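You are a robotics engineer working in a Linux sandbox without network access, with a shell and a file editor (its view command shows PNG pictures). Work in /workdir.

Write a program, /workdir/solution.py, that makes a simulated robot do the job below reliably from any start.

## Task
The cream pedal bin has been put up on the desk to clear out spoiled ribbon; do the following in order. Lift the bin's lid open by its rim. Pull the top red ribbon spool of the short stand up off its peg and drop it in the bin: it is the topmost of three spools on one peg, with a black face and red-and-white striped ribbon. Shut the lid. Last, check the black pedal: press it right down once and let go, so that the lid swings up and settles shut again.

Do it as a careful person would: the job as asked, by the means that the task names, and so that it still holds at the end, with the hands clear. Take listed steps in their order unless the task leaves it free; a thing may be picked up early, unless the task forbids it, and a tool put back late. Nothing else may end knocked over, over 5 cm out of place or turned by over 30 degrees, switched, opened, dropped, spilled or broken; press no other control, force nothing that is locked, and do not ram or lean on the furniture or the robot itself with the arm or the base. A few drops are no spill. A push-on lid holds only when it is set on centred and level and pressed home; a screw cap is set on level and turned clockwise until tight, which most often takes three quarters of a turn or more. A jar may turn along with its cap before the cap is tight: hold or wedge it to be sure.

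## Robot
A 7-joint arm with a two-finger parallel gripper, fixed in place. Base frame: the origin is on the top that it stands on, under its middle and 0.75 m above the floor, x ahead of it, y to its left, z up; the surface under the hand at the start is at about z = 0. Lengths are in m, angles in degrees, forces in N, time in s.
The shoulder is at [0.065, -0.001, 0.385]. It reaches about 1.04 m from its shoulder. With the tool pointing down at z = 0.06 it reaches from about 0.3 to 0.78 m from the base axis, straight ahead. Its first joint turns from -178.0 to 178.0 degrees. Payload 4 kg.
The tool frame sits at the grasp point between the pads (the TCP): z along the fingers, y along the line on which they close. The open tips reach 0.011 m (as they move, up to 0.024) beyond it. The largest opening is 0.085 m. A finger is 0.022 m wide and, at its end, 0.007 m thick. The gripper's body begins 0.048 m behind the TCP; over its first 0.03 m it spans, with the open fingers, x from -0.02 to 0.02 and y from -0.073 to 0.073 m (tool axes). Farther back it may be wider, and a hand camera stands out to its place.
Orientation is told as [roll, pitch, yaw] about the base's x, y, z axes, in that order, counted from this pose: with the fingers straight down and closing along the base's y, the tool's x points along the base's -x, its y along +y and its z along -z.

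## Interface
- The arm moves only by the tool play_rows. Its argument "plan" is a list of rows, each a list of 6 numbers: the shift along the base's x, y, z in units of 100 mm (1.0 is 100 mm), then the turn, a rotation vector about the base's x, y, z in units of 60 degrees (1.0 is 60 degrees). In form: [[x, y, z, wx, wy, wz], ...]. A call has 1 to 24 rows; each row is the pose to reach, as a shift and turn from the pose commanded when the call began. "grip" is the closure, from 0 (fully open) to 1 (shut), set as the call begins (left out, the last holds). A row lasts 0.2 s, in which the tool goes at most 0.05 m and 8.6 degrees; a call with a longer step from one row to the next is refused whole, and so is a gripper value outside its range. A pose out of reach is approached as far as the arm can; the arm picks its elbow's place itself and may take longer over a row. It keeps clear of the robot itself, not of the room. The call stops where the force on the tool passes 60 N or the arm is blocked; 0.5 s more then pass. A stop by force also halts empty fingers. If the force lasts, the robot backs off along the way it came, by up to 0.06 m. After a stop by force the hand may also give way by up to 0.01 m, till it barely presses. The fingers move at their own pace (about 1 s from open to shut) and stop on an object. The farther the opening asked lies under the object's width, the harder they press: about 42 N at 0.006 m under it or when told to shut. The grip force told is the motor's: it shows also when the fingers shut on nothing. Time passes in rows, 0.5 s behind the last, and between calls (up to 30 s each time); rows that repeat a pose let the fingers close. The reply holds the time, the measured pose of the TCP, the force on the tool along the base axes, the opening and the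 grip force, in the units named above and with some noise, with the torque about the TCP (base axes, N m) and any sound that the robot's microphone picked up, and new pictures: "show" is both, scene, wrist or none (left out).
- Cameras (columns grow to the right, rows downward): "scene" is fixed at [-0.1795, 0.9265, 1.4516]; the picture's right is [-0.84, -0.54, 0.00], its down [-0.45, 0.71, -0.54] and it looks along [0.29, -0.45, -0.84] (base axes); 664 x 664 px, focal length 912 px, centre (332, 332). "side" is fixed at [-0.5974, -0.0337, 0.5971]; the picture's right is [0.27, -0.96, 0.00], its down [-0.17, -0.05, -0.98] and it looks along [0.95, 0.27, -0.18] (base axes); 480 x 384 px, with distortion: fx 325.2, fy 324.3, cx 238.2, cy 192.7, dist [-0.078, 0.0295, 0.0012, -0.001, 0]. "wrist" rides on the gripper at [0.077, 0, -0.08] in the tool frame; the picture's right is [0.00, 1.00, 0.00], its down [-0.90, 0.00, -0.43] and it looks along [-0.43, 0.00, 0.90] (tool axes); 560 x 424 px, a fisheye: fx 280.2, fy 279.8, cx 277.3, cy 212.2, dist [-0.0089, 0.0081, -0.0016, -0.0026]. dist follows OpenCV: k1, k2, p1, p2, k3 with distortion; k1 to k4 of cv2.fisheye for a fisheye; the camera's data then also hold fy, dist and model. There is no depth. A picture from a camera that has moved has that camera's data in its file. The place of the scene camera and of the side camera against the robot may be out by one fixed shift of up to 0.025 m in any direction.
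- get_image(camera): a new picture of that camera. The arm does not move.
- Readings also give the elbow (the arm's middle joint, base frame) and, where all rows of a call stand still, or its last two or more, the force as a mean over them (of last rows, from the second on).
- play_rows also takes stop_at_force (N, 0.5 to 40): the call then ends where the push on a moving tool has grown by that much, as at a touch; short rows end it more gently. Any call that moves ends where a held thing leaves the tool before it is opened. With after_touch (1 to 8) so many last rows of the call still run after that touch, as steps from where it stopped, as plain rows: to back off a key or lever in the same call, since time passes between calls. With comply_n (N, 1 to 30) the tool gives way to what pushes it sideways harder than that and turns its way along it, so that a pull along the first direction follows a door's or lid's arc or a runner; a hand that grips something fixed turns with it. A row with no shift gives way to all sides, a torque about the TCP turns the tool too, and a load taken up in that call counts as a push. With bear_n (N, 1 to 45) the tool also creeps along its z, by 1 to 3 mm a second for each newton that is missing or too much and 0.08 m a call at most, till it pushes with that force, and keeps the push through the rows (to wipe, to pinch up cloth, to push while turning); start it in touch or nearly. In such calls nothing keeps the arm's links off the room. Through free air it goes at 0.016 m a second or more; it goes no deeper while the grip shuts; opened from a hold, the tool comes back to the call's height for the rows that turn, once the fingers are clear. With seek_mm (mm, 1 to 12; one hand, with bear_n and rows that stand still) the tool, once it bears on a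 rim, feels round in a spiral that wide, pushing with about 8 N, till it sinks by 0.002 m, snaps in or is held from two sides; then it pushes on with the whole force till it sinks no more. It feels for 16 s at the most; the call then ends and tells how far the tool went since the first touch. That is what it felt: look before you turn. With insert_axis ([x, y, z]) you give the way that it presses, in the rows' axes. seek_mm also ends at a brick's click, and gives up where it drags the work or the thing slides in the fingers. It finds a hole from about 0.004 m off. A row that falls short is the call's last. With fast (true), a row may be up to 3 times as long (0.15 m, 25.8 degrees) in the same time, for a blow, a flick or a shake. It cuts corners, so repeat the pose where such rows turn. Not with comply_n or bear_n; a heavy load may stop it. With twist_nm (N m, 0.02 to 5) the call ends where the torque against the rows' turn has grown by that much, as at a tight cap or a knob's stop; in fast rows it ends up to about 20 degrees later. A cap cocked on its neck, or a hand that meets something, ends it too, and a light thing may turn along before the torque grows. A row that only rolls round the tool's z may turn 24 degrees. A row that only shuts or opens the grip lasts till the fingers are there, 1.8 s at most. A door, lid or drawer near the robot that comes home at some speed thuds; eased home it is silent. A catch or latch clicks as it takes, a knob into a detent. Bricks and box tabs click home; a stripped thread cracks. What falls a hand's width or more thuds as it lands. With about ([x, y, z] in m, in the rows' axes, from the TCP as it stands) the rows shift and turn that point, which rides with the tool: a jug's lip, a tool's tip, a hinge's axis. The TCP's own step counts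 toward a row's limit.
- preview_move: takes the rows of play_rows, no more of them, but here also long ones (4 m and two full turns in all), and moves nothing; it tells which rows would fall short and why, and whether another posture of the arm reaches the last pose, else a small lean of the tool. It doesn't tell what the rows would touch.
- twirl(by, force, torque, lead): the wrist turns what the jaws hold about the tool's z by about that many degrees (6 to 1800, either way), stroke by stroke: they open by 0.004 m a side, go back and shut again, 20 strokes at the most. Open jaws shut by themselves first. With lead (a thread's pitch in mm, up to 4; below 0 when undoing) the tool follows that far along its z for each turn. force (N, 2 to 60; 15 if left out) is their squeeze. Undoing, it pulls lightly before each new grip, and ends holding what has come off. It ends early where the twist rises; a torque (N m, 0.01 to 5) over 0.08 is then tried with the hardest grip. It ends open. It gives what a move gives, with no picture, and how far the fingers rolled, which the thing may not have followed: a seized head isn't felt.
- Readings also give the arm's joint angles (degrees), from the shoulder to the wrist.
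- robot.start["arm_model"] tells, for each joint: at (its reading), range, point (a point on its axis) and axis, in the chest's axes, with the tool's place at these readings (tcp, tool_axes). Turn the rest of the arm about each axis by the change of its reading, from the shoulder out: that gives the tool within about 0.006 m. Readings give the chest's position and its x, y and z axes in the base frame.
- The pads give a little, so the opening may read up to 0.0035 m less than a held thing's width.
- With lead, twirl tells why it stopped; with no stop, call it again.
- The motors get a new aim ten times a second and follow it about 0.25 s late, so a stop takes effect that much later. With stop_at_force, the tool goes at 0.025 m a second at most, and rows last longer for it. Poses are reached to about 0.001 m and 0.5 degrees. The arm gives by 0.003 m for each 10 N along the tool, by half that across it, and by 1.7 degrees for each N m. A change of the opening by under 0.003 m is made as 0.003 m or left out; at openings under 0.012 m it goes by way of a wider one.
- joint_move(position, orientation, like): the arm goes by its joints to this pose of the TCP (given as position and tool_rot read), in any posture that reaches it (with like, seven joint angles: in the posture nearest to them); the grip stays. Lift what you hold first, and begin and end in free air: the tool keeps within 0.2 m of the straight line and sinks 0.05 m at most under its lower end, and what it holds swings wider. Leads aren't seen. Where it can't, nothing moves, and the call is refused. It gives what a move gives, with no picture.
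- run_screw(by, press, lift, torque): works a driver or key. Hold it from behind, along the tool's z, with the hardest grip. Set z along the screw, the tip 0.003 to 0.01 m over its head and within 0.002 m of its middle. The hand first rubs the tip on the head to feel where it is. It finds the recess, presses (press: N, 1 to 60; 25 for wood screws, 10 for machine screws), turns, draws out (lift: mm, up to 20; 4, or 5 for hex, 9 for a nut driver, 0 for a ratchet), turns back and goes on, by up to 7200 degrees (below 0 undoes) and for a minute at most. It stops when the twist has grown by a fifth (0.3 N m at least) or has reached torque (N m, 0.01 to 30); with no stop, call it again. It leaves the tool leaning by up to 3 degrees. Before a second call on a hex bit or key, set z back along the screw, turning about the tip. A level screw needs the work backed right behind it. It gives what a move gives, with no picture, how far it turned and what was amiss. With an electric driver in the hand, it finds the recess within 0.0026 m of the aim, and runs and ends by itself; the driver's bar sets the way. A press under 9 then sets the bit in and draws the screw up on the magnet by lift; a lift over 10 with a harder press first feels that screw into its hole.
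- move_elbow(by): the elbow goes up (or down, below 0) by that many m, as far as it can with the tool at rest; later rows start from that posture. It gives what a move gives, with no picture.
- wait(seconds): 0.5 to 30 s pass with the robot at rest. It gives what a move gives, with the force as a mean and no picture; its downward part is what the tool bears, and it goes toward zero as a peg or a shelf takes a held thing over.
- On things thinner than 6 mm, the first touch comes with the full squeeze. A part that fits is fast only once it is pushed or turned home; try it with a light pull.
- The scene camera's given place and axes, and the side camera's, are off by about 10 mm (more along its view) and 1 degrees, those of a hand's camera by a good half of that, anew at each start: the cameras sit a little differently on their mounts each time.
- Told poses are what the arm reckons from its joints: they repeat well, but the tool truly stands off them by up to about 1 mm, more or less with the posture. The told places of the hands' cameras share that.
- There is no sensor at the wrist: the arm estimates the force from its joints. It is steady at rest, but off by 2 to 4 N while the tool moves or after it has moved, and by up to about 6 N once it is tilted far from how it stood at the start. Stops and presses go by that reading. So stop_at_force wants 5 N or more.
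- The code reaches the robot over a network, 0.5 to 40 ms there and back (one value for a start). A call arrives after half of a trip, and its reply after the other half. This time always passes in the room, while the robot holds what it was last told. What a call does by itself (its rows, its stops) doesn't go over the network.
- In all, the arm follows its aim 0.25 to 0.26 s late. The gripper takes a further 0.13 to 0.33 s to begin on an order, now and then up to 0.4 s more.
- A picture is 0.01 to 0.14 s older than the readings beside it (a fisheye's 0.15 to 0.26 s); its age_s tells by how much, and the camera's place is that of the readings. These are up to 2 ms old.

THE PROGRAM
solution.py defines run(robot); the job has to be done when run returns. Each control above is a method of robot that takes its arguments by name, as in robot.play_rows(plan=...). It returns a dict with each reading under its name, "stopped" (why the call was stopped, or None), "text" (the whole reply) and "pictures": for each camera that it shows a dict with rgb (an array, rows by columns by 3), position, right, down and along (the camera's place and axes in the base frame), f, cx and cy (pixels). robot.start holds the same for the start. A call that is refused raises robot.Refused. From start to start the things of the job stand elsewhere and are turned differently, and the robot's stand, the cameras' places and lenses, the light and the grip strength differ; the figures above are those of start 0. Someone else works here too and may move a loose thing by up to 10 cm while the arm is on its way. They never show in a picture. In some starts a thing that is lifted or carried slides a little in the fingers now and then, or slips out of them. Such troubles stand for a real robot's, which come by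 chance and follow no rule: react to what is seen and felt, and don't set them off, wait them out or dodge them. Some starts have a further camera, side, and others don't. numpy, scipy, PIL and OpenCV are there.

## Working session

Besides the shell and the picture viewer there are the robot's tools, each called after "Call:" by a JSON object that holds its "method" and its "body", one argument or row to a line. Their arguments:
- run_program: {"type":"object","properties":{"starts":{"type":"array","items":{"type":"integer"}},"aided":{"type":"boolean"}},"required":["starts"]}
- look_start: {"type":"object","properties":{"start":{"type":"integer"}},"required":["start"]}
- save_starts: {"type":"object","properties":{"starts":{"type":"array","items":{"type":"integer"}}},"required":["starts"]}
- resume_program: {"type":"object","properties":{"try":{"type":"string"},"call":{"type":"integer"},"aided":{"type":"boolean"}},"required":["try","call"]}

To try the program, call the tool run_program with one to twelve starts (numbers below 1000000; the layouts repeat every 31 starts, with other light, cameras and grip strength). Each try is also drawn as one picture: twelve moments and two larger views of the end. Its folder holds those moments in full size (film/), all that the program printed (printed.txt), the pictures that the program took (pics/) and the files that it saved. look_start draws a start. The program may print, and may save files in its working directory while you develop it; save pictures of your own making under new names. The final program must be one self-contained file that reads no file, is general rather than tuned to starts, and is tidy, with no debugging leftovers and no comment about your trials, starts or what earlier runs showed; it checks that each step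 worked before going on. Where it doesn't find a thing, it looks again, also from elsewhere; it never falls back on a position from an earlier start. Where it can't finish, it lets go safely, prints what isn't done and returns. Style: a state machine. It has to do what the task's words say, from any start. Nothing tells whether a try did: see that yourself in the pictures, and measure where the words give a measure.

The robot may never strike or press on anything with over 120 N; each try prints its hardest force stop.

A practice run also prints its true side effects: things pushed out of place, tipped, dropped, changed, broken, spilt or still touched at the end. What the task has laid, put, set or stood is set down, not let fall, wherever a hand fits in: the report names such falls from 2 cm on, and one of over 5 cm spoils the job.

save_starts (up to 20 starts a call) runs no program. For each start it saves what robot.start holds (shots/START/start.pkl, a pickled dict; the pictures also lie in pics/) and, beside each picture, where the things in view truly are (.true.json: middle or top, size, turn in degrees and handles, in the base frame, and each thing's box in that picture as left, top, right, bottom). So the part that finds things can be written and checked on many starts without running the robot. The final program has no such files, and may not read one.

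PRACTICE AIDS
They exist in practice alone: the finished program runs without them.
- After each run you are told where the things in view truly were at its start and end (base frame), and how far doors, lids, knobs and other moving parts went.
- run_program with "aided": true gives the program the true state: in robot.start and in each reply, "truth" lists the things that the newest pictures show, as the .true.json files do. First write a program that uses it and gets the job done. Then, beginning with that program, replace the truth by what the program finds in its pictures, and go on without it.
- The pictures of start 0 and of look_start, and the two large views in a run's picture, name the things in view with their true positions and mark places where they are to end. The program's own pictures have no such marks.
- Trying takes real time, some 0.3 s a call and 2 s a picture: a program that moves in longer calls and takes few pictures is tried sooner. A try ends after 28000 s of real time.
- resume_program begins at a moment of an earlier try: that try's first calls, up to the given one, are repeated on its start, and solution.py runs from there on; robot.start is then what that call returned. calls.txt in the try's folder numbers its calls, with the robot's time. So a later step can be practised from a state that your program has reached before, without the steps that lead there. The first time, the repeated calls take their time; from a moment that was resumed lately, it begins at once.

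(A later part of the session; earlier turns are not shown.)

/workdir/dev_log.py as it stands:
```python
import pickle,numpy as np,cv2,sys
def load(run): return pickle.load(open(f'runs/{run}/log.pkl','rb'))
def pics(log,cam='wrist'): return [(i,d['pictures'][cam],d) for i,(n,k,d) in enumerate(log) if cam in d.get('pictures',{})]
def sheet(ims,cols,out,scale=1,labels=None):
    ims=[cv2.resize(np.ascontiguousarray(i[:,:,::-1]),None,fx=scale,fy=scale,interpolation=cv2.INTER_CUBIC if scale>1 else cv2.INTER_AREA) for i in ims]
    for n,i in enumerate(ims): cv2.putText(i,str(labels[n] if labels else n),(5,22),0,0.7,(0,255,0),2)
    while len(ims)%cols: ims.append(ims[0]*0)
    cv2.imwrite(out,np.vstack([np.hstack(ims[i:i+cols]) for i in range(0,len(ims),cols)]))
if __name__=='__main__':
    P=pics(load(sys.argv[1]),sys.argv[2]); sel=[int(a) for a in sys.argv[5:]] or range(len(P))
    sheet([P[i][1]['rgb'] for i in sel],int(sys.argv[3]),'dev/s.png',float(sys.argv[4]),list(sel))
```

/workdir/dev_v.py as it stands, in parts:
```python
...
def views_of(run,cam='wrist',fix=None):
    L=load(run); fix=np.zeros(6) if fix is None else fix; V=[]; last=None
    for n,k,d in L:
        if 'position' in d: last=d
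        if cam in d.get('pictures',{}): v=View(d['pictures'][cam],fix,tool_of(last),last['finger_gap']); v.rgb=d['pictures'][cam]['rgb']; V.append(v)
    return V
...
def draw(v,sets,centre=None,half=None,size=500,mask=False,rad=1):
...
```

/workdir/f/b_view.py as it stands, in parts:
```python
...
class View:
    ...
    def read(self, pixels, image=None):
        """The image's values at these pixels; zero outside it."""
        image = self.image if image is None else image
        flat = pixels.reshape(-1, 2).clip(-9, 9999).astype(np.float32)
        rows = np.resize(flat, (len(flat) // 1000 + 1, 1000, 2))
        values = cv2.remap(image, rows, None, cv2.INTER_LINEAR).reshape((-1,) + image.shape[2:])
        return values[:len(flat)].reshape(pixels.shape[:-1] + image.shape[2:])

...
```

```bash
cd /workdir && cat f/c_bin.py f/c_stereo.py; cat dev_v.py; cat /tmp/t1.py
```

```text
# ---------------------------------------------------------------- seeing the bin

S = dict(body=0.125, base=0.126, base_z=0.02, ring=0.126, ring_z=0.337, lid=0.127, lid_z=0.347, rim_z=0.356, da=0.025, db=0.018,
         tab=0.144, tab_w=0.035, tab_w0=0.038, tab_z0=0.352, tab_z1=0.356, ped=0.175, ped_w=0.044, ped_z0=0.035, ped_z1=0.044)
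AROUND = heading(np.arange(0, 360, 6.0))


def edge(pose, points, along, out, lighter):
    """Rows of: a point on an edge, the edge's direction, the way across it, and 1 if it gets lighter that way."""
    along, out = (np.broadcast_to(v, points.shape) @ pose[:3, :3].T for v in (along, out))
    return np.column_stack([carried(pose, points), along, out, np.broadcast_to(lighter, len(points))])


def plate_edge(pose, eye, corner, root, low, high):
    """The outline of a dark plate that juts from the bin, from its root at the side to its outer corner and on."""
    corner, root = np.array([*corner, 0.0]), np.array([*root, 0.0])
    share = np.linspace(0.1, 0.7, 6)[:, None]
    points = np.vstack([root + share * (corner - root), corner * (X + share * Y)])
    along = np.repeat([unit(corner - root), -Y], len(share), axis=0)
    out = np.cross(Z, along)
    points, along, out = (np.vstack([v, v * [1, -1, 1]]) for v in (points, along, out))
    eye = carried(np.linalg.inv(pose), eye)
    facing = np.sum((eye - points) * out, axis=1) > 0
    points[:, 2] = np.where(facing == (eye[2] > high), low, high)
    return edge(pose, points, along, out, 1)


def lid_edge(bin_, angle, eye):
    """The lid's outline."""
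    pose = bin_.lid_pose(angle)
    eye = carried(np.linalg.inv(pose), eye)
    t = np.linspace(0, 1.4, 12)
    radius = np.r_[S['lid'], S['lid'] - S['da'] * (1 - np.cos(t))]
    height = np.r_[S['lid_z'], S['rim_z'] + S['db'] * np.sin(t)]
    outermost = np.arctan2(radius - (AROUND @ eye)[:, None], np.abs(eye[2] - height)).argmax(1)
    points = radius[outermost, None] * AROUND + height[outermost, None] * Z
    over_ring = (outermost == 0) & (angle < 3)
    out = np.where((outermost == 0)[:, None], AROUND - Z, AROUND + Z) if eye[2] > BIN_HEIGHT else AROUND
    return edge(pose, points, np.cross(Z, AROUND), -out, over_ring)[4:-3]


def body_edges(bin_, angle, eye):
    """The dark rings and the outline: all that looks the same whichever way the bin is turned."""
    rings = [edge(bin_.pose, radius * AROUND + z * Z, np.cross(Z, AROUND), out * Z, 1)[4:-3]
             for radius, z, out in ((S['base'], 0.0, -1), (S['body'], S['base_z'], 1), (S['ring'], S['ring_z'], -1))]
    eye = carried(np.linalg.inv(bin_.pose), eye)
    spread = np.degrees(np.arccos(min(1.0, S['body'] / np.hypot(*eye[:2]))))
    sides = [edge(bin_.pose, S['body'] * out + vector(0, 0, np.linspace(0.04, 0.32, 14)), Z, out, 0)
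             for out in heading(bearing(eye) + np.array([-spread, spread]))]
    return np.vstack(rings + sides)


def lid_edges(bin_, angle, eye):
    return np.vstack([lid_edge(bin_, angle, eye), tab_edge(bin_, angle, eye)])


def tab_edge(bin_, angle, eye):
    return plate_edge(bin_.lid_pose(angle), eye, (S['tab'], S['tab_w']), (0.123, S['tab_w0']), S['tab_z0'], S['tab_z1'])


def pedal_edge(bin_, angle, eye):
    return plate_edge(bin_.pose, eye, (S['ped'], S['ped_w']), (0.135, S['ped_w']), S['ped_z0'], S['ped_z1'])


def edges_of(parts, bin_, angle, eye):
    return np.vstack([part(bin_, angle, eye) for part in parts])


def in_sight(bin_, angle, view, edges):
    """Tells which edge points are in the picture and not hidden by the bin itself."""
    points = edges[:, :3]
    sight = points + np.geomspace(0.005, 0.4, 24)[:, None, None] * unit(view.eye - points)
    on_lid = carried(np.linalg.inv(bin_.lid_pose(angle)), sight)
    hidden = np.minimum(cylinder_distance(sight - bin_.centre, BIN_RADIUS - 0.0005, 0.0, BIN_HEIGHT - 0.003),
                        cylinder_distance(on_lid, LID_RADIUS - 0.001, BIN_HEIGHT + 0.003, TAB_Z + 0.003)) < 0
    return ~hidden.any(0) & view.sees(view.project(points))


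def edge_normals(view, edges):
    """The pixels of these edge points, and the way across the edge in the picture."""
    pixels, along, out = view.project(edges[:, :3] + 0.001 * np.stack([0 * edges[:, :3], edges[:, 3:6], edges[:, 6:9]]))
    normals = unit(along - pixels)[:, ::-1] * [1, -1]
    return pixels, normals * np.sign(np.sum(normals * (out - pixels), axis=1, keepdims=True))


def contrast(view, pixels, normals, lighter, reach, image=None):
    """How strongly the picture changes across edges at these pixels, in the expected sense where there is one."""
    change = view.read(pixels + reach * normals, image) - view.read(pixels - reach * normals, image)
    return np.where(lighter > 0, change.mean(-1), np.linalg.norm(change, axis=-1) / 2) * view.sees(pixels)


def edge_score(view, edges, shifts=np.zeros(3)):
    """The sum of the edges' contrast, each counted up to 1, for the edges moved by each of the shifts."""
    _, normals = edge_normals(view, edges)
    pixels = view.project(edges[:, :3] + shifts[..., None, :])
    return (contrast(view, pixels, normals, edges[:, 9], 2.5, view.soft) / 0.1).clip(-1, 1).sum(-1)


def seen_edges(parts, bin_, angle, view):
    edges = edges_of(parts, bin_, angle, view.eye)
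    return edges[in_sight(bin_, angle, view, edges)]


def search_place(views, angle, around, reach):
    """The place near around where a bin best fits the pictures, and how well, from 0 to 1."""
    tile = np.arange(-8, 9) * 0.006
    shifts = vector(*np.meshgrid(tile, tile), 0.0).reshape(-1, 3)
    tiles = np.arange(-round(reach / 0.1), round(reach / 0.1) + 1) * 0.1
    parts = [body_edges, lid_edge] if angle < 3 else [body_edges]
    best = (0.0, around)
    for middle in around + vector(*np.meshgrid(tiles, tiles), 0.0).reshape(-1, 3):
        if not 0.3 < np.linalg.norm(middle) < 1.0:
            continue
        bin_, score, count = Bin(*middle[:2], 0.0), 0.0, 40
        for view in views:
            edges = seen_edges(parts, bin_, 0.0, view)
            plain = middle + np.vstack([0.06 * AROUND[::3] + z * Z for z in (0.12, 0.2, 0.27, 0.36)])
            rough = view.read(view.project(plain + shifts[:, None]), view.roughness).mean(-1)
            score, count = score + edge_score(view, edges, shifts) - len(edges) * rough, count + len(edges)
        if np.max(score) / count > best[0]:
            best = np.max(score) / count, middle + shifts[np.argmax(score)]
    return best[1], best[0]


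def search_front(views, angle, centre):
    """The bin at this place, turned so that its tab and pedal best fit the pictures."""
    parts = [tab_edge, pedal_edge] + ([] if angle < 3 else [lid_edge])
    bins = [Bin(*centre[:2], front) for front in np.arange(0, 360, 3.0)]
    scores = [sum(edge_score(view, seen_edges(parts, bin_, angle, view)) for view in views) for bin_ in bins]
    search_front.scores = scores
    return bins[int(np.argmax(scores))]


def nearest_edges(view, edges, window):
    """For each edge point: the pixel of the edge found within window, the way across it, and its weight."""
    pixels, normals = edge_normals(view, edges)
    offsets = np.arange(-window, window + 0.1, 0.5)
    strength = contrast(view, pixels + offsets[:, None, None] * normals, normals, edges[:, 9], 1.0)
    peak = (strength * (1 - 0.5 * (offsets[:, None] / window) ** 2)).argmax(0)
    inside = (peak > 0) & (peak < len(offsets) - 1)
    before, at, after = strength[peak.clip(1, len(offsets) - 2) + np.arange(-1, 2)[:, None], np.arange(len(edges))]
    offset = offsets[peak] + (0.25 * (after - before) / np.maximum(2 * at - before - after, 1e-4)).clip(-0.5, 0.5)
    return pixels + offset[:, None] * normals, normals, inside * (at / 0.08 - 0.1).clip(0, 1)


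def fit_bin(views, bin_, angle, parts, fix=None, doubt=None, also=lambda: [], windows=(12, 6, 3, 2)):
    """Fits the bin to the edges in the pictures, and with it a camera's fix, if given, within its doubt.

    also() gives further misfits, in pixels, that depend on the fix. Returns the bin and the share of edges found.
    """
    fix, doubt = (np.zeros(0), np.ones(0)) if fix is None else (fix, doubt)
    numbers = np.r_[bin_.centre[:2], bin_.front, fix]

    def misfit(trial):
        fix[:] = trial[3:]
        moved, errors = Bin(*trial[:3]), []
        for view, (seen, pixels, normals, weights) in zip(views, found):
            off = view.project(edges_of(parts, moved, angle, view.eye)[seen, :3]) - pixels
            errors.append(weights * np.sum(off * normals, axis=1))
        return np.concatenate([*errors, also(), fix / doubt, (trial[:3] - numbers[:3]) / [0.1, 0.1, 30]])

    for window in windows:
        found = []
        for view in views:
            edges = edges_of(parts, bin_, angle, view.eye)
            seen = in_sight(bin_, angle, view, edges)
            found.append((seen, *nearest_edges(view, edges[seen], window)))
        numbers = least_squares(misfit, numbers, loss="cauchy", f_scale=window / 4, max_nfev=6,
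                                x_scale=np.r_[0.01, 0.01, 3, doubt]).x
        fix[:] = numbers[3:]
        bin_ = Bin(*numbers[:3])
    weights = np.concatenate([each[3] for each in found])
    return bin_, np.sum(weights > 0.2) / (len(weights) + 10)


# ---------------------------------------------------------------- the hand's camera against itself

def common_features(views):
    """For pairs of the hand's pictures: the two views and the rays, in their own frames, to features in both."""
    found = []
    for view in views:
        grey = cv2.createCLAHE(2.0, (6, 6)).apply((255 * view.image.mean(-1)).astype(np.uint8))
        spots, looks = cv2.SIFT_create(1200, contrastThreshold=0.015, enable_precise_upscale=True).detectAndCompute(
            grey, view.usable.astype(np.uint8))
        if len(spots) > 1:
            found.append((view, view.own_rays(np.array([spot.pt for spot in spots])), looks))
    pairs = []
    for (a, a_rays, a_looks), (b, b_rays, b_looks) in itertools.combinations(found, 2):
        if 0.03 < np.linalg.norm(a.eye - b.eye) < 0.5:
            matches = [(first.queryIdx, first.trainIdx) for first, second in cv2.BFMatcher().knnMatch(a_looks, b_looks, k=2)
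                       if first.distance < 0.72 * second.distance]
            if len(matches) > 8:
                i, j = np.array(matches[::1 + len(matches) // 60]).T
                pairs.append((a, b, a_rays[i], b_rays[j]))
    return pairs


def ray_misses(pairs):
    """By how many pixels the two rays to each common feature pass each other."""
    misses = [np.zeros(0)]
    for a, b, a_rays, b_rays in pairs:
        a_pose, b_pose = a.pose, b.pose
        base = unit(a_pose[:3, 3] - b_pose[:3, 3])
        a_rays, b_rays = a_rays @ a_pose[:3, :3].T, b_rays @ b_pose[:3, :3].T
        spread = np.sqrt(2 - (a_rays @ base) ** 2 - (b_rays @ base) ** 2)
        misses.append(a.focal[0] * np.sum(np.cross(base, a_rays) * b_rays, axis=1) / spread)
    return np.concatenate(misses)


def calibrate(fix, pairs):
    """Sets the fix of the hand's camera so that the rays to common features meet."""
    def misfit(trial):
        fix[:] = trial
        return np.r_[ray_misses(pairs), fix / WRIST_DOUBT]

    for scale in (4.0, 1.5, 0.5):
        fix[:] = least_squares(misfit, fix.copy(), loss="cauchy", f_scale=scale, x_scale=WRIST_DOUBT, max_nfev=10).x

import pickle,sys,time,json
exec(''.join(open(f'f/{f}.py').read() for f in ('a_geom','b_view','c_bin','c_stereo','d_arm','e_ways')))
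from dev_log import load,pics,sheet
from dev_fake import truth_of
def tool_of(d): return placed(d['position'],Rotation.from_euler('xyz',d['tool_rot'],degrees=True).as_matrix()@TOOL_DOWN)
def views_of(run,cam='wrist',fix=None):
    L=load(run); fix=np.zeros(6) if fix is None else fix; V=[]; last=None
    for n,k,d in L:
        if 'position' in d: last=d
        if cam in d.get('pictures',{}): v=View(d['pictures'][cam],fix,tool_of(last),last['finger_gap']); v.rgb=d['pictures'][cam]['rgb']; V.append(v)
    return V
def start_view(n,cam):
    d=pickle.load(open(f'shots/{n}/start.pkl','rb')); v=View(d['pictures'][cam],np.zeros(6),tool_of(d)); v.rgb=d['pictures'][cam]['rgb']; return v
def true_bin(n):
    T=truth_of(n); return Bin(*T['pedal bin']['centre'][:2],T['pedal bin']['yaw']-90)
def draw(v,sets,centre=None,half=None,size=500,mask=False,rad=1):
    if centre is None: u=v.middle; h=v.image.shape[1]/2
    else: u=v.project(np.array(centre)); h=half*v.focal[0]/np.linalg.norm(v.eye-centre)
    s=size/(2*h); M=np.array([[s,0,size/2-s*u[0]],[0,s,size/2-s*u[1]]])
    im=(255*(v.rgb/255.)**0.7*((0.5+0.5*v.usable[...,None]) if mask else 1)).astype(np.uint8)
    im=cv2.warpAffine(im,M,(size,size),flags=cv2.INTER_CUBIC)
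    for P,col in zip(sets,[(0,255,0),(0,128,255),(255,255,0),(255,0,255),(0,255,255)]*3):
        P=np.asarray(P)
        if not len(P): continue
        px=v.project(P) if P.shape[-1]==3 else P
        for p in (px.reshape(-1,2)*s+M[:,2]).clip(-99,9999): cv2.circle(im,(int(round(p[0]*8)),int(round(p[1]*8))),int(8*rad),col,-1,cv2.LINE_AA,3)
    return im
exec(open('dev_v.py').read())
for n in list(range(34))+[35,36]:
    v=start_view(n,'scene'); B=true_bin(n); t=time.time()
    c,s=search_place([v],0,np.zeros(3),1.0); b,sh=fit_bin([v],Bin(*c[:2],0),0,[body_edges,lid_edge],v.fix,SCENE_DOUBT); b=search_front([v],0,b.centre); sc=np.array(search_front.scores); far=np.abs((np.arange(0,360,3)-b.front+180)%360-180)>20
    print(n,'s%.2f'%s,((c-B.centre)[:2]*1000).round(),'fit',((b.centre-B.centre)[:2]*1000).round(),'%.2f'%sh,'yaw %.0f'%((b.front-B.front+180)%360-180),'%.0f/%.0f'%(sc.max(),sc[far].max()),'%.1fs'%(time.time()-t))
```

```bash
cd /workdir && cat f/d_arm.py f/e_ways.py
```

```text
# ---------------------------------------------------------------- the arm and what it must keep off

# Balls that cover the links: (from joint, to joint, share of the way, radius).
LINK_BALLS = np.array([
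    (1, 3, 0.4, 0.055), (1, 3, 0.6, 0.06), (1, 3, 0.8, 0.068), (1, 3, 1.0, 0.075),
    (3, 5, 0.22, 0.065), (3, 5, 0.42, 0.05), (3, 5, 0.62, 0.045), (3, 5, 0.82, 0.055), (3, 5, 1.0, 0.06),
    (5, 6, 0.3, 0.055), (5, 6, 0.6, 0.045), (5, 6, 0.85, 0.042)])
# Balls that cover the hand, in the tool frame: (x, y, z, radius).
HAND_BALLS = np.array([
    (0, 0, -0.135, 0.042), (0, 0, -0.1, 0.042), (0, 0, -0.07, 0.024), (-0.04, 0, -0.1, 0.03),
    (0.09, 0, -0.095, 0.026), (0.06, 0, -0.11, 0.02), (0.06, 0.025, -0.155, 0.028), (0.06, -0.025, -0.155, 0.028)])
# Balls that cover one shut finger, and the share of the half opening by which each moves out.
FINGER_BALLS = np.array([(0, 0.04, -0.075, 0.025), (0, 0.025, -0.045, 0.022), (0, 0.012, -0.018, 0.016),
                         (0, 0.003, 0.003, 0.011)])
FINGER_SPREAD = np.array([0.3, 0.65, 1.0, 1.0])
JOINT_WEIGHTS = np.array([1.2, 1.2, 1.0, 1.0, 0.8, 0.8, 0.4])


def hand_balls(gap, fingertips=True):
    finger = FINGER_BALLS.copy()
    finger[:, 1] += FINGER_SPREAD * gap / 2
    finger = finger if fingertips else finger[:2]
    return np.vstack([HAND_BALLS, finger, finger * [1, -1, 1, 1]])


class Arm:
    """Kinematics for many postures at once."""

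    def __init__(self, start):
        model, chest = start["arm_model"], np.array(start["chest position"])
        self.rest = np.radians(model["at"])
        self.low, self.high = np.radians(model["range"]).T
        self.points = np.array(model["point"]) + chest
        self.axes = unit(model["axis"])
        self.tool = placed(np.array(model["tcp"]) + chest,
                           Rotation.from_matrix(np.array(model["tool_axes"]).T).as_matrix())
        self.foot = self.points[0] * [1, 1, 0]

    def forward(self, q):
        """Tool poses, and a point on each joint's axis with its direction."""
        link = np.tile(np.eye(4), (len(q), 1, 1))
        step = link.copy()
        points, axes = np.empty((2, len(q), 7, 3))
        for j, (point, axis) in enumerate(zip(self.points, self.axes)):
            points[:, j] = link[:, :3, :3] @ point + link[:, :3, 3]
            axes[:, j] = link[:, :3, :3] @ axis
            angle = (q[:, j] - self.rest[j])[:, None, None]
            cross = np.cross(np.eye(3), axis)
            step[:, :3, :3] = np.eye(3) + np.sin(angle) * cross + (1 - np.cos(angle)) * (cross @ cross)
            step[:, :3, 3] = point - step[:, :3, :3] @ point
            link = link @ step
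        return link @ self.tool, points, axes

    def solve(self, q, goals, rounds, damping=1e-4):
        """Goes from q to the goal poses by the least joint motion, as the arm does; tells which were reached."""
        for k in range(rounds + 1):
            tool, points, axes = self.forward(q)
            spin = goals[..., :3, :3] @ tool[:, :3, :3].transpose(0, 2, 1)
            sine = (spin[:, [2, 0, 1], [1, 2, 0]] - spin[:, [1, 2, 0], [2, 0, 1]]) / 2
            angle = np.arctan2(np.linalg.norm(sine, axis=1), (np.trace(spin, axis1=1, axis2=2) - 1) / 2)
            error = np.hstack([goals[..., :3, 3] - tool[:, :3, 3], unit(sine) * angle[:, None]])
            if k == rounds:
                return q, np.linalg.norm(error, axis=1) < 0.002
            jacobian = np.concatenate([np.cross(axes, tool[:, None, :3, 3] - points), axes], axis=2)
            square = jacobian.transpose(0, 2, 1) @ jacobian + damping * np.eye(6)
            move = (jacobian @ np.linalg.solve(square, error[..., None]))[..., 0]
            q = q + move / np.maximum(1, np.abs(move).max(1, keepdims=True) / 0.7)

    def slack(self, q):
        """Degrees to the nearest joint stop, or to a stretched elbow."""
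        return np.degrees(np.minimum(np.minimum(q - self.low, self.high - q).min(-1), q[..., 3] - np.radians(12)))

    def balls(self, q, hand):
        """Centres and radii of the balls that cover the links and the hand."""
        tool, points, _ = self.forward(q)
        a, b = points[:, LINK_BALLS[:, 0].astype(int)], points[:, LINK_BALLS[:, 1].astype(int)]
        on_links = a + LINK_BALLS[:, 2, None] * (b - a)
        on_hand = hand[:, :3] @ tool[:, :3, :3].transpose(0, 2, 1) + tool[:, None, :3, 3]
        return np.concatenate([on_links, on_hand], axis=1), np.concatenate([LINK_BALLS[:, 3], hand[:, 3]])


def rating(gap, least, ample):
    """0 where the gap is the least that will do, 1 where it is ample."""
    return (gap - least) / (ample - least)


class Room:
    """The desk, the robot's own stand, the bin and the clutter that has been seen."""

    CELL = 0.008
    CORNER = np.array([-0.5, -1.0, 0.0])
    SHAPE = (200, 260, 80)
    COLUMN = 0.13

    def __init__(self, arm):
        self.arm = arm
        self.bin = None
        self.lid_angle = 0.0
        self.field = None
        # Upright cylinders within which the arm may be swung: (middle, radius, floor).
        self.airspace = {"robot": (np.zeros(3), 0.55, 0.44)}

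    def set_clutter(self, points):
        """Takes each seen point for the top of a column of something solid."""
        cells = np.round((points - self.CORNER) / self.CELL).astype(int)
        cells = cells[np.all((cells >= 0) & (cells < self.SHAPE), axis=1)]
        free = np.ones(self.SHAPE, bool)
        for down in range(int(self.COLUMN / self.CELL)):
            free[cells[:, 0], cells[:, 1], np.maximum(cells[:, 2] - down, 0)] = False
        free[..., 0] = False
        self.field = ndimage.distance_transform_edt(free, sampling=self.CELL).astype(np.float32)

    def clutter_distance(self, points):
        if self.field is None:
            return points[..., 2]
        cells = np.moveaxis((points - self.CORNER) / self.CELL, -1, 0)
        return ndimage.map_coordinates(self.field, cells, order=1, mode="nearest")

    def stand_distance(self, points):
        return np.minimum(box_distance(points, [-0.12, -0.14, 0.0], [0.13, 0.23, 0.1]),
                          cylinder_distance(points - self.arm.foot, 0.07, 0.0, 0.45))

    def own_gap(self, centres, radii):
        """The least gap to the camera mast, and from the wrist and hand to the stand and the upper arm."""
        mast = np.minimum(cylinder_distance(centres - MAST, 0.03, 0.0, 0.8),
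                          cylinder_distance(centres - MAST - 0.025 * X, 0.075, 0.77, 0.93)) - radii
        stand = self.stand_distance(centres[:, 8:]) - radii[8:]
        upper_arm = np.linalg.norm(centres[:, 11:, None] - centres[:, None, :3], axis=-1).min(-1) - 0.06 - radii[11:]
        return np.minimum.reduce([mast.min(1), stand.min(1), upper_arm.min(1)])

    def bin_gap(self, centres, radii, lid_angles, tab=True):
        if self.bin is None:
            return np.ones(len(centres))
        gaps = [self.bin.lid_distance(centres, angle, tab) for angle in lid_angles]
        return (np.minimum.reduce(gaps + [self.bin.body_distance(centres)]) - radii).min(1)

    def work_rating(self, q, hand, lid_angles, to_bin, to_clutter, tab=True):
        """Rates postures at close quarters: the hand may come as near as (least, ample) to bin and clutter."""
        centres, radii = self.arm.balls(q, hand)
        links, rest = slice(0, 10), slice(10, None)
        clutter = self.clutter_distance(centres) - radii
        return np.minimum.reduce([
            rating(self.arm.slack(q), 4, 16), rating(self.own_gap(centres, radii), 0.012, 0.045),
            rating(self.bin_gap(centres[:, links], radii[links], lid_angles), 0.012, 0.045),
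            rating(self.bin_gap(centres[:, rest], radii[rest], lid_angles, tab), *to_bin),
            rating(clutter[:, links].min(1), 0.015, 0.05), rating(clutter[:, rest].min(1), *to_clutter)])

    def travel_rating(self, q, hand):
        """Rates postures that are swung through: within the airspace and well clear of everything."""
        centres, radii = self.arm.balls(q, hand)
        gaps = [self.own_gap(centres, radii) - 0.015, self.bin_gap(centres, radii, [self.lid_angle]) - 0.022,
                (self.clutter_distance(centres) - radii).min(1) - 0.03, (self.arm.slack(q) - 2) * 0.003]
        centres, radii = centres[:, 3:], radii[3:]
        inside = [np.minimum(reach - np.linalg.norm((centres - middle)[..., :2], axis=-1),
                             centres[..., 2] - radii - floor) for middle, reach, floor in self.airspace.values()]
        return np.minimum.reduce(gaps + [np.max(inside, axis=0).min(1)]) / 0.02


def joint_travel(route):
    return np.linalg.norm(np.diff(route, axis=0) * JOINT_WEIGHTS, axis=1).sum()


class Planner:
    """Chooses among the ways of doing a step, and finds free paths between postures."""

    LINES, OFFSPRING = 40, 16

    def __init__(self, arm, room):
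        self.arm, self.room = arm, room
        self.random = np.random.default_rng(0)

    def free(self, a, b, hand, steps):
        """Tells which of the straight joint moves from a to b are no worse than their ends, or nearly clear."""
        q = a[:, None] + np.linspace(0, 1, steps)[:, None] * (b - a)[:, None]
        ratings = self.room.travel_rating(q.reshape(-1, 7), hand).reshape(-1, steps)
        return ratings.min(1) > ratings[:, [0, -1]].min(1).clip(max=0) - 0.15

    def routes(self, start, goals, hand, samples):
        """For each goal the postures to pass on the way from start, over a random roadmap; or None."""
        share, spread = self.random.uniform([0, 0.1], [1, 0.9], (6 * samples, 2)).T[..., None]
        nodes = start + share * (self.random.choice(goals, len(share)) - start)
        nodes += spread * self.random.normal(size=nodes.shape)
        nodes = np.vstack([start, goals, nodes[self.room.travel_rating(nodes, hand) > 0.3][:samples]])
        apart = np.linalg.norm((nodes[:, None] - nodes) * JOINT_WEIGHTS, axis=-1)
        linked = np.argsort(np.argsort(apart)) < 12
        linked[:len(goals) + 1] = np.argsort(np.argsort(apart[:len(goals) + 1])) < 60
        i, j = np.nonzero(np.triu(linked | linked.T, 1))
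        lengths = np.zeros_like(apart)
        lengths[i, j] = (apart[i, j] + 0.05) * self.free(nodes[i], nodes[j], hand, 12)
        _, before = dijkstra(lengths, directed=False, indices=0, return_predecessors=True)
        for goal in range(1, len(goals) + 1):
            path = [goal]
            while before[path[-1]] >= 0:
                path.append(before[path[-1]])
            yield self.straightened(start, nodes[path[::-1]], hand)

    def straightened(self, start, path, hand):
        """Leaves out the postures of a path that can be passed by; None if the path is not free."""
        route = [start]
        while len(path):
            free = np.flatnonzero(self.free(np.broadcast_to(route[-1], path.shape), path, hand, 50))
            if not len(free):
                return None
            route.append(path[free[-1]])
            path = path[free[-1] + 1:]
        return route

    def trace(self, way, choices, guesses):
        """Follows the paths both ways from their key pose. Gives the postures and each path's worst rating."""
        poses = way.poses(*choices.T)
        track = np.repeat(guesses[None], len(poses), axis=0)
        worst = np.full(len(choices), np.inf)
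        for k in [*range(way.key, len(poses)), *range(way.key - 1, -1, -1)]:
            alive = np.flatnonzero(worst > -2)
            last = track[k - np.sign(k - way.key), alive]
            q, reached = self.arm.solve(last, poses[k][alive], 5 if k == way.key else 3)
            if k != way.key:
                reached &= np.abs(q - last).max(1) < np.radians(30)
            track[k, alive] = q
            worst[alive] = np.where(reached, np.minimum(worst[alive], way.rating(q, k)), -9)
        return track, worst

    def candidates(self, way, now, effort):
        """The best few (score, worst rating, choice, first posture) of a way: drawn at random, then improved."""
        low, high = np.array(way.spans, float).T
        choices = self.random.uniform(low, high, (effort * way.draws, len(low)))
        q = self.random.uniform(self.arm.low, self.arm.high, (len(choices), 7))
        q[::3] = now + self.random.normal(0, 0.6, q[::3].shape)
        q[1::3, :4] = self.random.normal([0.4, 0.4, 0.0, 1.5], 0.5, q[1::3, :4].shape)
        q, _ = self.arm.solve(q, way.poses(*choices.T)[way.key], 9, 3e-3)
        q = (q + np.pi) % (2 * np.pi) - np.pi
        for spread in (0.08, 0.05, 0.03, 0.015, None):
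            track, worst = self.trace(way, choices, q)
            score = np.minimum(worst, 0.5 + worst / 2).clip(max=1) - way.cost(*choices.T)
            score -= way.strain(track[0], now)
            if len(score) == effort * way.draws:
                best = np.argsort(-score)[:self.LINES]
            else:
                best = score.reshape(self.LINES, -1).argmax(1) + self.OFFSPRING * np.arange(self.LINES)
            if spread is None:
                return [(score[i], worst[i], choices[i], track[0, i]) for i in best]
            noise = self.random.normal(0, spread, (self.LINES, self.OFFSPRING, len(low) + 7))
            noise[:, 0] = 0
            choices = (choices[best, None] + noise[..., 7:] * (high - low)).clip(low, high).reshape(-1, len(low))
            q = (track[way.key, best, None] + 3 * noise[..., :7]).reshape(-1, 7)

    def choose(self, ways, now):
        """The best of these ways: the way, its choice, and the route to the posture that it starts in."""
        for effort in (1, 3):
            found = [(*each, way) for way in ways for each in self.candidates(way, now, effort) if each[1] > 0]
            short_list = []
            for each in sorted(found, key=lambda each: -each[0]):
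                if all(np.abs(each[3] - other[3]).max() > 0.4 for other in short_list):
                    short_list.append(each)
            if not short_list:
                continue
            scores, worsts, choices, goals, owners = zip(*short_list[:10])
            hand = max(owners, key=lambda way: way.gap).hand
            routes = [self.straightened(now, goals[0][None], hand)]
            if routes[0] is None:
                routes = list(self.routes(now, np.array(goals), hand, 400 * effort))
            offers = [(scores[k] - owners[k].laziness * (joint_travel(route) - joint_travel([now, goals[k]])), k)
                      for k, route in enumerate(routes) if route is not None]
            if offers:
                k = max(offers)[1]
                self.worst = worsts[k]
                return owners[k], choices[k], routes[k][1:]
        raise Setback("the arm finds no clear way to " + ways[0].purpose)


# ---------------------------------------------------------------- ways of doing each step

CAMERA_ON_TOOL = frame([0.077, 0.0, -0.08], [-0.43, 0.0, 0.9], Y)


class Way:
    """A family of tool paths: poses() gives one for each choice of numbers within spans.

    A path starts where the arm may be swung to; its key pose is the one that is hardest to reach.
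    """

    draws, key, laziness, gap = 5000, 0, 0.04, MAX_GAP

    def __init__(self, room):
        self.room, self.bin = room, room.bin
        self.hand = hand_balls(self.gap)

    def cost(self, *choice):
        return 0.0

    def strain(self, q, now):
        """The cost of starting in the postures q: far from now, or with the upper arm or the wrist turned over."""
        return self.laziness * (np.linalg.norm((q - now) * JOINT_WEIGHTS, axis=1) + 1.2 * np.abs(q[:, 2]) + (q[:, 5] < 0))

    def rating(self, q, k):
        return self.room.travel_rating(q, self.hand) if k == 0 else self.work_rating(q, k)


class LookWay(Way):
    """The hand's camera about at eye, with the target in view, and the last joint near roll if that is given."""

    purpose, draws, laziness = "a place to look from", 700, 0.3
    spans = [(-360, 360), (-18, 2), (-15, 15), (-0.12, 0.12), (-0.12, 0.12), (-0.03, 0.1)]

    def __init__(self, room, eye, target, roll=None):
        super().__init__(room)
        self.eye, self.target, self.roll = eye, target, roll

    def poses(self, towards, nod, pan, *offset):
        eye = self.eye + vector(*offset)
        camera = frame(eye, self.target - eye, heading(towards + 90)) @ turned(X, nod) @ turned(Y, pan)
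        return [camera @ np.linalg.inv(CAMERA_ON_TOOL)]

    def cost(self, towards, nod, pan, *offset):
        return 12 * np.linalg.norm(offset, axis=0) + 0.01 * np.hypot(nod + 8, pan)

    def strain(self, q, now):
        return super().strain(q, now) + (0.0 if self.roll is None else 0.8 * np.abs(q[:, 6] - self.roll))


class LidWay(Way):
    """To the tab on the lid's rim, round with the lid from one angle to another, and away again."""

    purpose, key, STEPS = "the lid's rim", 2, 11

    def __init__(self, room, start, end):
        super().__init__(room)
        self.angles = [start, start, *np.linspace(start, end, self.STEPS), end, end]

    def held(self, angle, *choice):
        return self.bin.lid_pose(angle) @ self.grip(angle / LID_OPEN, *choice)

    def poses(self, *choice):
        arc = [self.held(angle, *choice) for angle in self.angles[2:-2]]
        return [arc[0] @ placed(self.clear), arc[0] @ placed(self.beside), *arc,
                arc[-1] @ placed(self.beside), arc[-1] @ placed(self.clear)]

    def work_rating(self, q, k):
        return self.room.work_rating(q, hand_balls(self.gap, False), [self.angles[k]], (-0.002, 0.008),
                                     (0.012, 0.04), tab=False)


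class LidByFaces(LidWay):
    """The tab is pinched by its faces, from one side; the hand turns with the lid."""

    gap, held_gap = 0.034, 0.004
    beside, clear = [0.006, 0.0, -0.05], [0.035, 0.0, -0.075]

    def __init__(self, room, start, end, side):
        super().__init__(room, start, end)
        self.side, self.spans = side, [(0, 95)]

    def grip(self, share, swing):
        inner_corner = frame([LID_RADIUS + 0.004, self.side * 0.003, TAB_Z], -heading(self.side * swing),
                             -self.side * heading(self.side * swing + 90))
        return inner_corner @ placed([0.011, 0.0, -TIP])

    def cost(self, swing):
        return 0.3 * np.abs(swing - 85) / 85


class LidByEdges(LidWay):
    """The tab is taken by its two side edges and may turn between the pads."""

    held_gap = 2 * TAB_HALF_WIDTH
    beside, clear = [0.0, 0.0, -0.04], [0.0, 0.0, -0.075]

    def __init__(self, room, start, end, side):
        super().__init__(room, start, end)
        self.side, self.spans = side, [(-15, 90), (-15, 165)]

    def grip(self, share, pitch_shut, pitch_open):
        pitch = pitch_shut + share * (pitch_open - pitch_shut)
        return frame([0.139, 0.0, TAB_Z], -leaning(0, pitch), self.side * leaning(0, pitch + 90)) @ placed(-0.008 * Z)

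    def cost(self, pitch_shut, pitch_open):
        return 0.25 + 0.002 * np.abs(pitch_open - pitch_shut)


class SpoolWay(Way):
    """From overhead to the top of the peg, and straight down it to the spool."""

    purpose, key = "the spool", 8
    spans = [(-360, 360), (33, 48), (0, 0.1), (-0.15, 0.15), (-0.15, 0.15)]

    def __init__(self, room, face):
        super().__init__(room)
        self.face = face

    def poses(self, direction, tilt, back_off, top_x, top_y):
        grip = frame(self.face - 0.007 * Z, -leaning(direction + 180, tilt), -heading(direction)) @ placed(-0.004 * Z)
        above = shifted(grip, (PEG_TOP - SPOOL_TOP + SPOOL_THICKNESS + 0.012) * Z)
        back = shifted(above, 0.05 * Z - back_off[..., None] * heading(direction))
        top = shifted(back, vector(top_x, top_y, 0.29))
        return [top, *between(top, back, 5), above, *between(above, grip, 2)]

    def work_rating(self, q, k):
        return self.room.work_rating(q, self.hand, [self.room.lid_angle], (0.015, 0.04),
                                     (-0.008, 0.024) if k > 5 else (0.0, 0.04))

    def cost(self, direction, tilt, *rest):
        return 0.01 * (tilt - 33)


class DropWay(Way):
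    """From over the open bin down to its mouth."""

    purpose, key, laziness, draws = "the bin's mouth", 2, 0.25, 2000
    spans = [(-360, 360), (0, 55), (-180, 180), (-0.03, 0.03), (-0.03, 0.03), (-0.04, 0.04)]

    def poses(self, towards, tilt, roll, x, y, height):
        release = frame(self.bin.centre + vector(x, y, BIN_HEIGHT + height), -leaning(towards, tilt),
                        heading(towards + 90)) @ turned(Z, roll)
        top = shifted(release, 0.12 * Z)
        return [top, *between(top, release, 2)]

    def work_rating(self, q, k):
        return self.room.work_rating(q, self.hand, [self.room.lid_angle], (0.01, 0.03), (0.012, 0.04))

    def cost(self, towards, tilt, roll, x, y, height):
        return 4 * np.hypot(x, y) + 3 * height


class PedalWay(Way):
    """Down beside the bin till the shut fingertips touch the pedal, and on to the pedal's stop."""

    purpose, key, gap, draws = "the pedal", 7, 0.0, 12000
    spans = [(-130, 130), (8, 68), (-75, 75), (-0.026, 0.026), (-0.05, 0.12), (-0.2, 0.2)]

    def poses(self, towards, tilt, roll, side, top_out, top_side):
        spot = vector(PEDAL_FAR - 0.014 - 0.1 * np.abs(side), side, PEDAL_Z)
        touch = frame(spot, -leaning(towards, tilt), X + 0.01 * Z) @ turned(Z, roll) @ placed(-TIP * Z)
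        lowest_corner = 0.011 * np.abs(touch[..., 2, 0]) + 0.007 * np.abs(touch[..., 2, 1])
        touch = shifted(touch, vector(0, 0, lowest_corner))
        near = shifted(touch, 0.035 * Z)
        top = shifted(near, vector(top_out, top_side, 0.22))
        return [self.bin.pose @ pose
                for pose in (top, *between(top, near, 5), touch, shifted(touch, -PEDAL_TRAVEL * Z))]

    def work_rating(self, q, k):
        if k < 6:
            return self.room.work_rating(q, self.hand, [0.0], (0.004, 0.02), (0.008, 0.035))
        return self.room.work_rating(q, hand_balls(0.0, False), np.linspace(0, LID_BY_PEDAL + 6, 7), (0.002, 0.018),
                                     (0.004, 0.025))

    def cost(self, towards, tilt, roll, side, *rest):
        return 0.004 * tilt + 5 * np.abs(side)


class LidByCage(LidWay):
    gap = 0.04
    beside, clear = [0.004, 0.0, -0.05], [0.035, 0.0, -0.075]
    draws = 6000

    def __init__(self, room, start, end, side):
        super().__init__(room, start, end)
        D=float(__import__('os').environ.get('DIP',40))
        self.side, self.spans = side, [(70, 98), (-D, D), (-D, D)]

    def grip(self, share, swing, dip_shut, dip_open):
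        level = frame([LID_RADIUS + 0.003, self.side * 0.017, TAB_Z], -heading(self.side * swing), X)
        return level @ turned(X, self.side*(dip_shut + share * (dip_open - dip_shut))) @ placed([0.011, 0.0, -0.005])

    def cost(self, swing, dip_shut, dip_open):
        return 0.01 * np.abs(swing - 88) + 0.005 * (np.abs(dip_shut) + np.abs(dip_open))
```

```bash
cd /workdir && cat f/g_drive.py f/z_log.py f/x_collect.py; cat dev_q.py
```

```text
# ---------------------------------------------------------------- driving the robot

class Driver:
    """Speaks to the robot in poses and postures."""

    def __init__(self, robot):
        self.robot, self.reading = robot, robot.start
        self.arm = Arm(robot.start)
        self.fixes = {"wrist": np.zeros(6), "scene": np.zeros(6)}

    @property
    def pose(self):
        axes = Rotation.from_euler("xyz", self.reading["tool_rot"], degrees=True).as_matrix() @ TOOL_DOWN
        return placed(self.reading["position"], axes)

    @property
    def posture(self):
        return np.radians(self.reading["joint angles"])

    @property
    def gap(self):
        return self.reading["finger_gap"]

    def wait(self, seconds=0.5):
        self.reading = self.robot.wait(seconds=seconds)

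    def view(self, camera, reply=None):
        picture = (reply or self.robot.get_image(camera=camera))["pictures"][camera]
        return View(picture, self.fixes[camera], self.pose, self.gap)

    def open_to(self, gap):
        self.reading = self.robot.play_rows(plan=[[0.0] * 6], grip=float(np.clip(1 - gap / MAX_GAP, 0, 1)))

    def follow(self, poses, step=0.035, **options):
        """Moves the tool through these poses, by at most step a row. Tells why it was stopped, if it was."""
        rows = [self.pose]
        for pose in poses:
            length = np.linalg.norm(pose[:3, 3] - rows[-1][:3, 3])
            angle = np.linalg.norm(spin_between(rows[-1], pose))
            rows += between(rows[-1], pose, max(1, int(np.ceil(max(length / step, angle / 6)))))
        for first in range(1, len(rows), 24):
            batch, base = np.array(rows[first:first + 24]), self.pose
            plan = np.hstack([(batch - base)[:, :3, 3] / 0.1, spin_between(base, batch) / 60])
            self.reading = self.robot.play_rows(plan=plan.tolist(), **options)
            if self.reading["stopped"]:
                return self.reading["stopped"]
        return None

    def joint_move(self, posture):
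        """Tells whether the robot took the order."""
        pose = self.arm.forward(posture[None])[0][0]
        angles = Rotation.from_matrix(pose[:3, :3] @ TOOL_DOWN).as_euler("xyz", degrees=True)
        try:
            self.reading = self.robot.joint_move(position=pose[:3, 3].tolist(), orientation=angles.tolist(),
                                                 like=np.degrees(posture).tolist())
        except self.robot.Refused:
            return False
        return True

    def swing(self, route):
        """Goes along a route in short joint moves; where one is refused, in shorter ones, or else by rows."""
        start = self.posture
        for goal in route:
            stride, done = 1 / np.ceil(np.abs(goal - start).max() / np.radians(50) + 1e-9), 0.0
            while done < 0.999:
                for share in (min(1.0, done + part * stride) for part in (1.0, 0.7, 0.45, 0.2)):
                    posture = start + share * (goal - start)
                    if self.joint_move(posture):
                        break
                else:
                    self.follow(self.arm.forward(posture[None])[0])
                if self.reading["stopped"]:
                    raise Setback("the arm was stopped on its way: " + self.reading["stopped"])
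                done = share
            start = goal



class Logged:
    def __init__(s,r): s.r=r; s.start=r.start; s.Refused=r.Refused; s.log=[('start',None,r.start)]
    def __getattr__(s,n):
        def f(**k):
            try: d=getattr(s.r,n)(**k)
            except s.r.Refused as e: s.log.append((n+' refused',k,{'text':str(e)})); raise
            s.log.append((n,k,d)); return d
        return f
    def save(s):
        import pickle; pickle.dump(s.log,open('log.pkl','wb'))
def run(robot):
    robot=Logged(robot)
    try:
        d=Driver(robot); room=Room(d.arm); pl=Planner(d.arm,room); T={t['name']:t for t in robot.start['truth'][::-1]}
        B=room.bin=Bin(*T['pedal bin']['centre'][:2],T['pedal bin']['yaw']-90); room.airspace['bin']=(B.centre,0.45,0.42)
        sp=np.array([t for t in robot.start['truth'] if t['name']=='ribbon spool' and t['centre'][2]>0.065][0]['centre'])
        def look(eye,target,roll=None):
            w,c,r=pl.choose([LookWay(room,eye,target,roll)],d.posture); d.swing(r); d.wait(); v=d.view('wrist')
            print(v.eye.round(2),len(r),np.degrees(d.posture).round(),d.reading['time'])
        bb=bearing(B.centre); sg=np.sign(d.posture[6])
        for k,b in enumerate(np.linspace(-65,bb-25,6)):
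            look(0.37*heading(b)+0.6*Z,(0.45+0.15*(k%2))*heading(b)+0.1*Z,sg*(2.6-0.7*k))
        for a in (-50,0,50):
            look(carried(B.pose,0.26*heading(a)+0.6*Z),carried(B.pose,[0.1,0,0.25]))
        d.view('scene')
        for a in (60,0,-60):
            look(sp*[1,1,0]+0.19*heading(bearing(sp)+180+a)+0.56*Z,sp)
    finally: robot.save()
import sys,time,pickle
exec(''.join(open(f'f/{f}.py').read() for f in ('a_geom','d_arm','e_ways')))
from dev_fake import truth_of
def desk_cloud(sp,yaw):
    def wall(a,b,n=40): return np.linspace(a,b,n)
    def slab(c,z):
        c=np.array(c); u=np.linspace(0,1,70)
        return np.array([[*(c[0]+(c[1]-c[0])*a+(c[2]-c[0])*b),z] for a in u for b in u])
    P=np.vstack([slab([[0.035,-0.017],[0.33,0.0],[0.047,-0.149]],0.275),slab([[0.035,-0.017],[0.33,0.0],[0.047,-0.149]],0.14),slab([[-0.085,0.097],[0.183,0.078],[-0.068,0.29]],0.18),
      slab([[0.085,0.021],[-0.06,0.15],[0.23,0.19]],0.088),slab([[0.30,0.0],[0.40,0.0],[0.29,0.24]],0.27),slab([[0.30,0.0],[0.40,0.0],[0.29,0.24]],0.14),slab([[0.275,0.494],[0.34,0.5],[0.32,0.2]],0.14),
      slab([[0.42,0.1],[0.7,0.1],[0.42,0.45]],0.18),slab([[-0.09,-0.095],[-0.04,-0.095],[-0.09,0.045]],0.03),slab([[-0.45,0.05],[-0.13,0.08],[-0.45,0.22]],0.08),
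      slab([[0.02,-0.11],[0.10,-0.01],[0.05,-0.13]],0.42),wall([0.02,-0.1,0.42],[-0.47,-0.15,0.42],80)]+[slab([[-0.6,-0.28],[0.6,-0.28],[-0.6,-0.3]],z) for z in (0.2,0.32,0.45,0.59)])
    return carried(shifted(turned(Z,yaw),[sp[0],sp[1],0]),P)
def setup(n,rng=None):
    d=pickle.load(open(f'shots/{n}/start.pkl','rb')); T=truth_of(n); arm=Arm(d); room=Room(arm); pl=Planner(arm,room)
    sp=np.array(T['ribbon spool']['centre']); dy=T['ribbon spool']['yaw']+180; b=np.r_[T['pedal bin']['centre'][:2],T['pedal bin']['yaw']-90]
    if rng is not None: b=b+rng.uniform(-1,1,3)*[0.04,0.04,15]
    B=room.bin=Bin(*b)
    room.set_clutter(desk_cloud(sp,dy)); room.airspace['bin']=(B.centre,0.52,0.24); room.airspace['spool']=(sp,0.17,0.44); q=np.radians(d['joint angles'])
    return arm,room,pl,B,sp,dy,q
if __name__=='__main__':
  for n in [int(a) for a in sys.argv[2:]] or range(31):
    arm,room,pl,B,sp,dy,q=setup(n,np.random.default_rng(n) if 'j' in sys.argv[1] else None); out='%2d r%.2f b%2d rel%4d '%(n,np.linalg.norm(B.centre),bearing(B.centre),(B.front-bearing(B.centre)+180)%360-180)
    def go(ways):
        global q,out
        t=time.time()
        try:
            w,c,r=pl.choose(ways,q); L=np.degrees(np.abs(np.diff([q]+r,axis=0)).max(1).sum())
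            out+='%s%s m%.2f r%d/%d %.0fs | '%(type(w).__name__[:6].replace('LidBy',''),np.round(c[:3] if len(c)<6 or w.gap else c[:3]).astype(int).tolist() if not isinstance(w,(DropWay,SpoolWay)) else int(c[1]),pl.worst,len(r),L,time.time()-t)
            q=pl.trace(w,c[None],r[-1][None])[0][-1,0] if False else r[-1]
            if isinstance(w,LidWay):
                for T in w.poses(*c): q=arm.solve(q[None],T,4)[0][0]
        except Setback as e: out+='FAIL %s %.2f | '%(ways[0].purpose,max(c[1] for w in ways for c in pl.candidates(w,q)))
    lid=lambda a,b:[W(room,a,b,s) for W in ((LidByCage,) if 'C' in sys.argv[1] else (LidByFaces,LidByEdges)) for s in (1,-1)]
    if 'l' in sys.argv[1]: go(lid(0,92))
    if 's' in sys.argv[1]: room.lid_angle=94; go([SpoolWay(room,np.r_[sp[:2],SPOOL_TOP])]); go([DropWay(room)])
    if 'c' in sys.argv[1]: room.lid_angle=94; go(lid(94,0))
    if 'p' in sys.argv[1]: room.lid_angle=0; go([PedalWay(room)])
    print(out,flush=True)
```

View /workdir/start0/pics/000_scene.png

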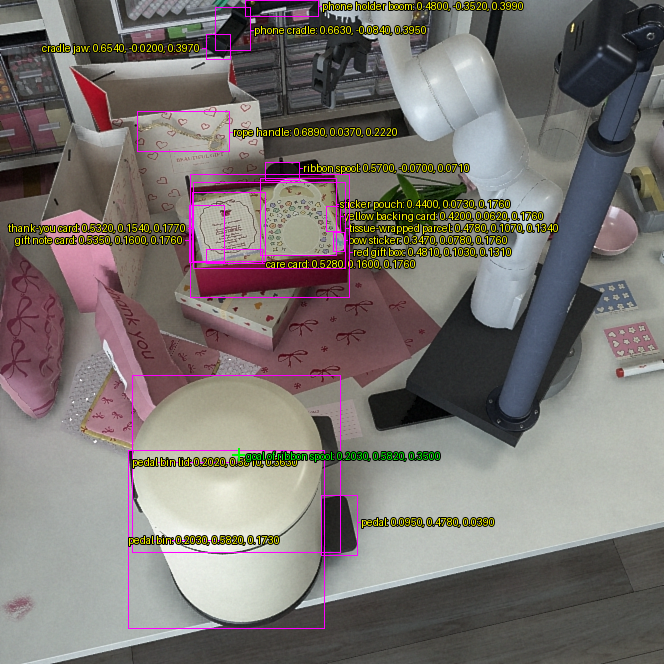

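```bash
cd /workdir && cat dev_log.py dev_fake.py | head -90; cat > /tmp/s.py <<'E'
exec(open('dev_v.py').read())
V=views_of('012_start2')
ims=[draw(v,[],size=380,mask=True) for v in V]
import numpy as np
while len(ims)%4: ims.append(0*ims[0])
cv2.imwrite('/tmp/o.png',np.vstack([np.hstack(ims[i:i+4]) for i in range(0,len(ims),4)])[...,::-1])
E
python3 /tmp/s.py
```

```text
import pickle,numpy as np,cv2,sys
def load(run): return pickle.load(open(f'runs/{run}/log.pkl','rb'))
def pics(log,cam='wrist'): return [(i,d['pictures'][cam],d) for i,(n,k,d) in enumerate(log) if cam in d.get('pictures',{})]
def sheet(ims,cols,out,scale=1,labels=None):
    ims=[cv2.resize(np.ascontiguousarray(i[:,:,::-1]),None,fx=scale,fy=scale,interpolation=cv2.INTER_CUBIC if scale>1 else cv2.INTER_AREA) for i in ims]
    for n,i in enumerate(ims): cv2.putText(i,str(labels[n] if labels else n),(5,22),0,0.7,(0,255,0),2)
    while len(ims)%cols: ims.append(ims[0]*0)
    cv2.imwrite(out,np.vstack([np.hstack(ims[i:i+cols]) for i in range(0,len(ims),cols)]))
if __name__=='__main__':
    P=pics(load(sys.argv[1]),sys.argv[2]); sel=[int(a) for a in sys.argv[5:]] or range(len(P))
    sheet([P[i][1]['rgb'] for i in sel],int(sys.argv[3]),'dev/s.png',float(sys.argv[4]),list(sel))
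import pickle,json,sys,numpy as np,runpy
from scipy.spatial.transform import Rotation
def truth_of(s):
    T={}
    for c in ['scene','wrist','side']:
        try:
            for t in json.load(open(f'shots/{s}/pics/000_{c}.true.json'))['things']: T.setdefault(t['name'],t)
        except FileNotFoundError: pass
    return T
class Fake:
    class Refused(Exception): pass
    def __init__(s,n,G):
        s.G=G; s.start=pickle.load(open(f'shots/{n}/start.pkl','rb')); s.start['truth']=list(truth_of(n).values()); s.arm=G['Arm'](s.start); s.q=np.radians(s.start['joint angles']); s.t=0; s.gap=0.085; s.trace=[]
    def rep(s):
        T,P,_=s.arm.forward(s.q[None]); T=T[0]
        return {'stopped':None,'text':'','time':round(s.t,1),'position':T[:3,3].round(4).tolist(),'tool_rot':Rotation.from_matrix(T[:3,:3]@np.diag([-1,1,-1])).as_euler('xyz',degrees=True).tolist(),'ft_force':[0,0,0],'moment':[0,0,0],'finger_gap':s.gap,'grasp_force':0,'joint angles':np.degrees(s.q).tolist(),'elbow':P[0,3].tolist(),'pictures':{}}
    def play_rows(s,plan,grip=None,**k):
        T0=s.arm.forward(s.q[None])[0][0]
        for r in plan:
            T=s.G['placed'](T0[:3,3]+np.array(r[:3])*0.1,Rotation.from_rotvec(np.array(r[3:])*60,degrees=True).as_matrix()@T0[:3,:3]); s.q=s.arm.solve(s.q[None],T,4)[0][0]; s.t+=0.2; s.trace.append(s.q)
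        if grip is not None: s.gap=0.085*(1-grip)
        s.t+=0.5; return s.rep()
    def joint_move(s,position,orientation,like): s.trace+=list(np.linspace(s.q,np.radians(like),8)); s.q=np.radians(like); s.t+=2.5; return s.rep()
    def wait(s,seconds): return s.rep()
    def get_image(s,camera):
        p=dict(s.start['pictures'][camera])
        if camera=='wrist':
            C=s.arm.forward(s.q[None])[0][0]@s.G['CAMERA_ON_TOOL']; p.update(position=C[:3,3],right=C[:3,0],down=C[:3,1],along=C[:3,2])
        return {'pictures':{camera:p}}
if __name__=='__main__':
    G=runpy.run_path('solution.py')
    for n in sys.argv[1:]:
        print('=====',n)
        try: G['run'](Fake(int(n),G))
        except G['Setback'] as e: print('FAIL',e)
```

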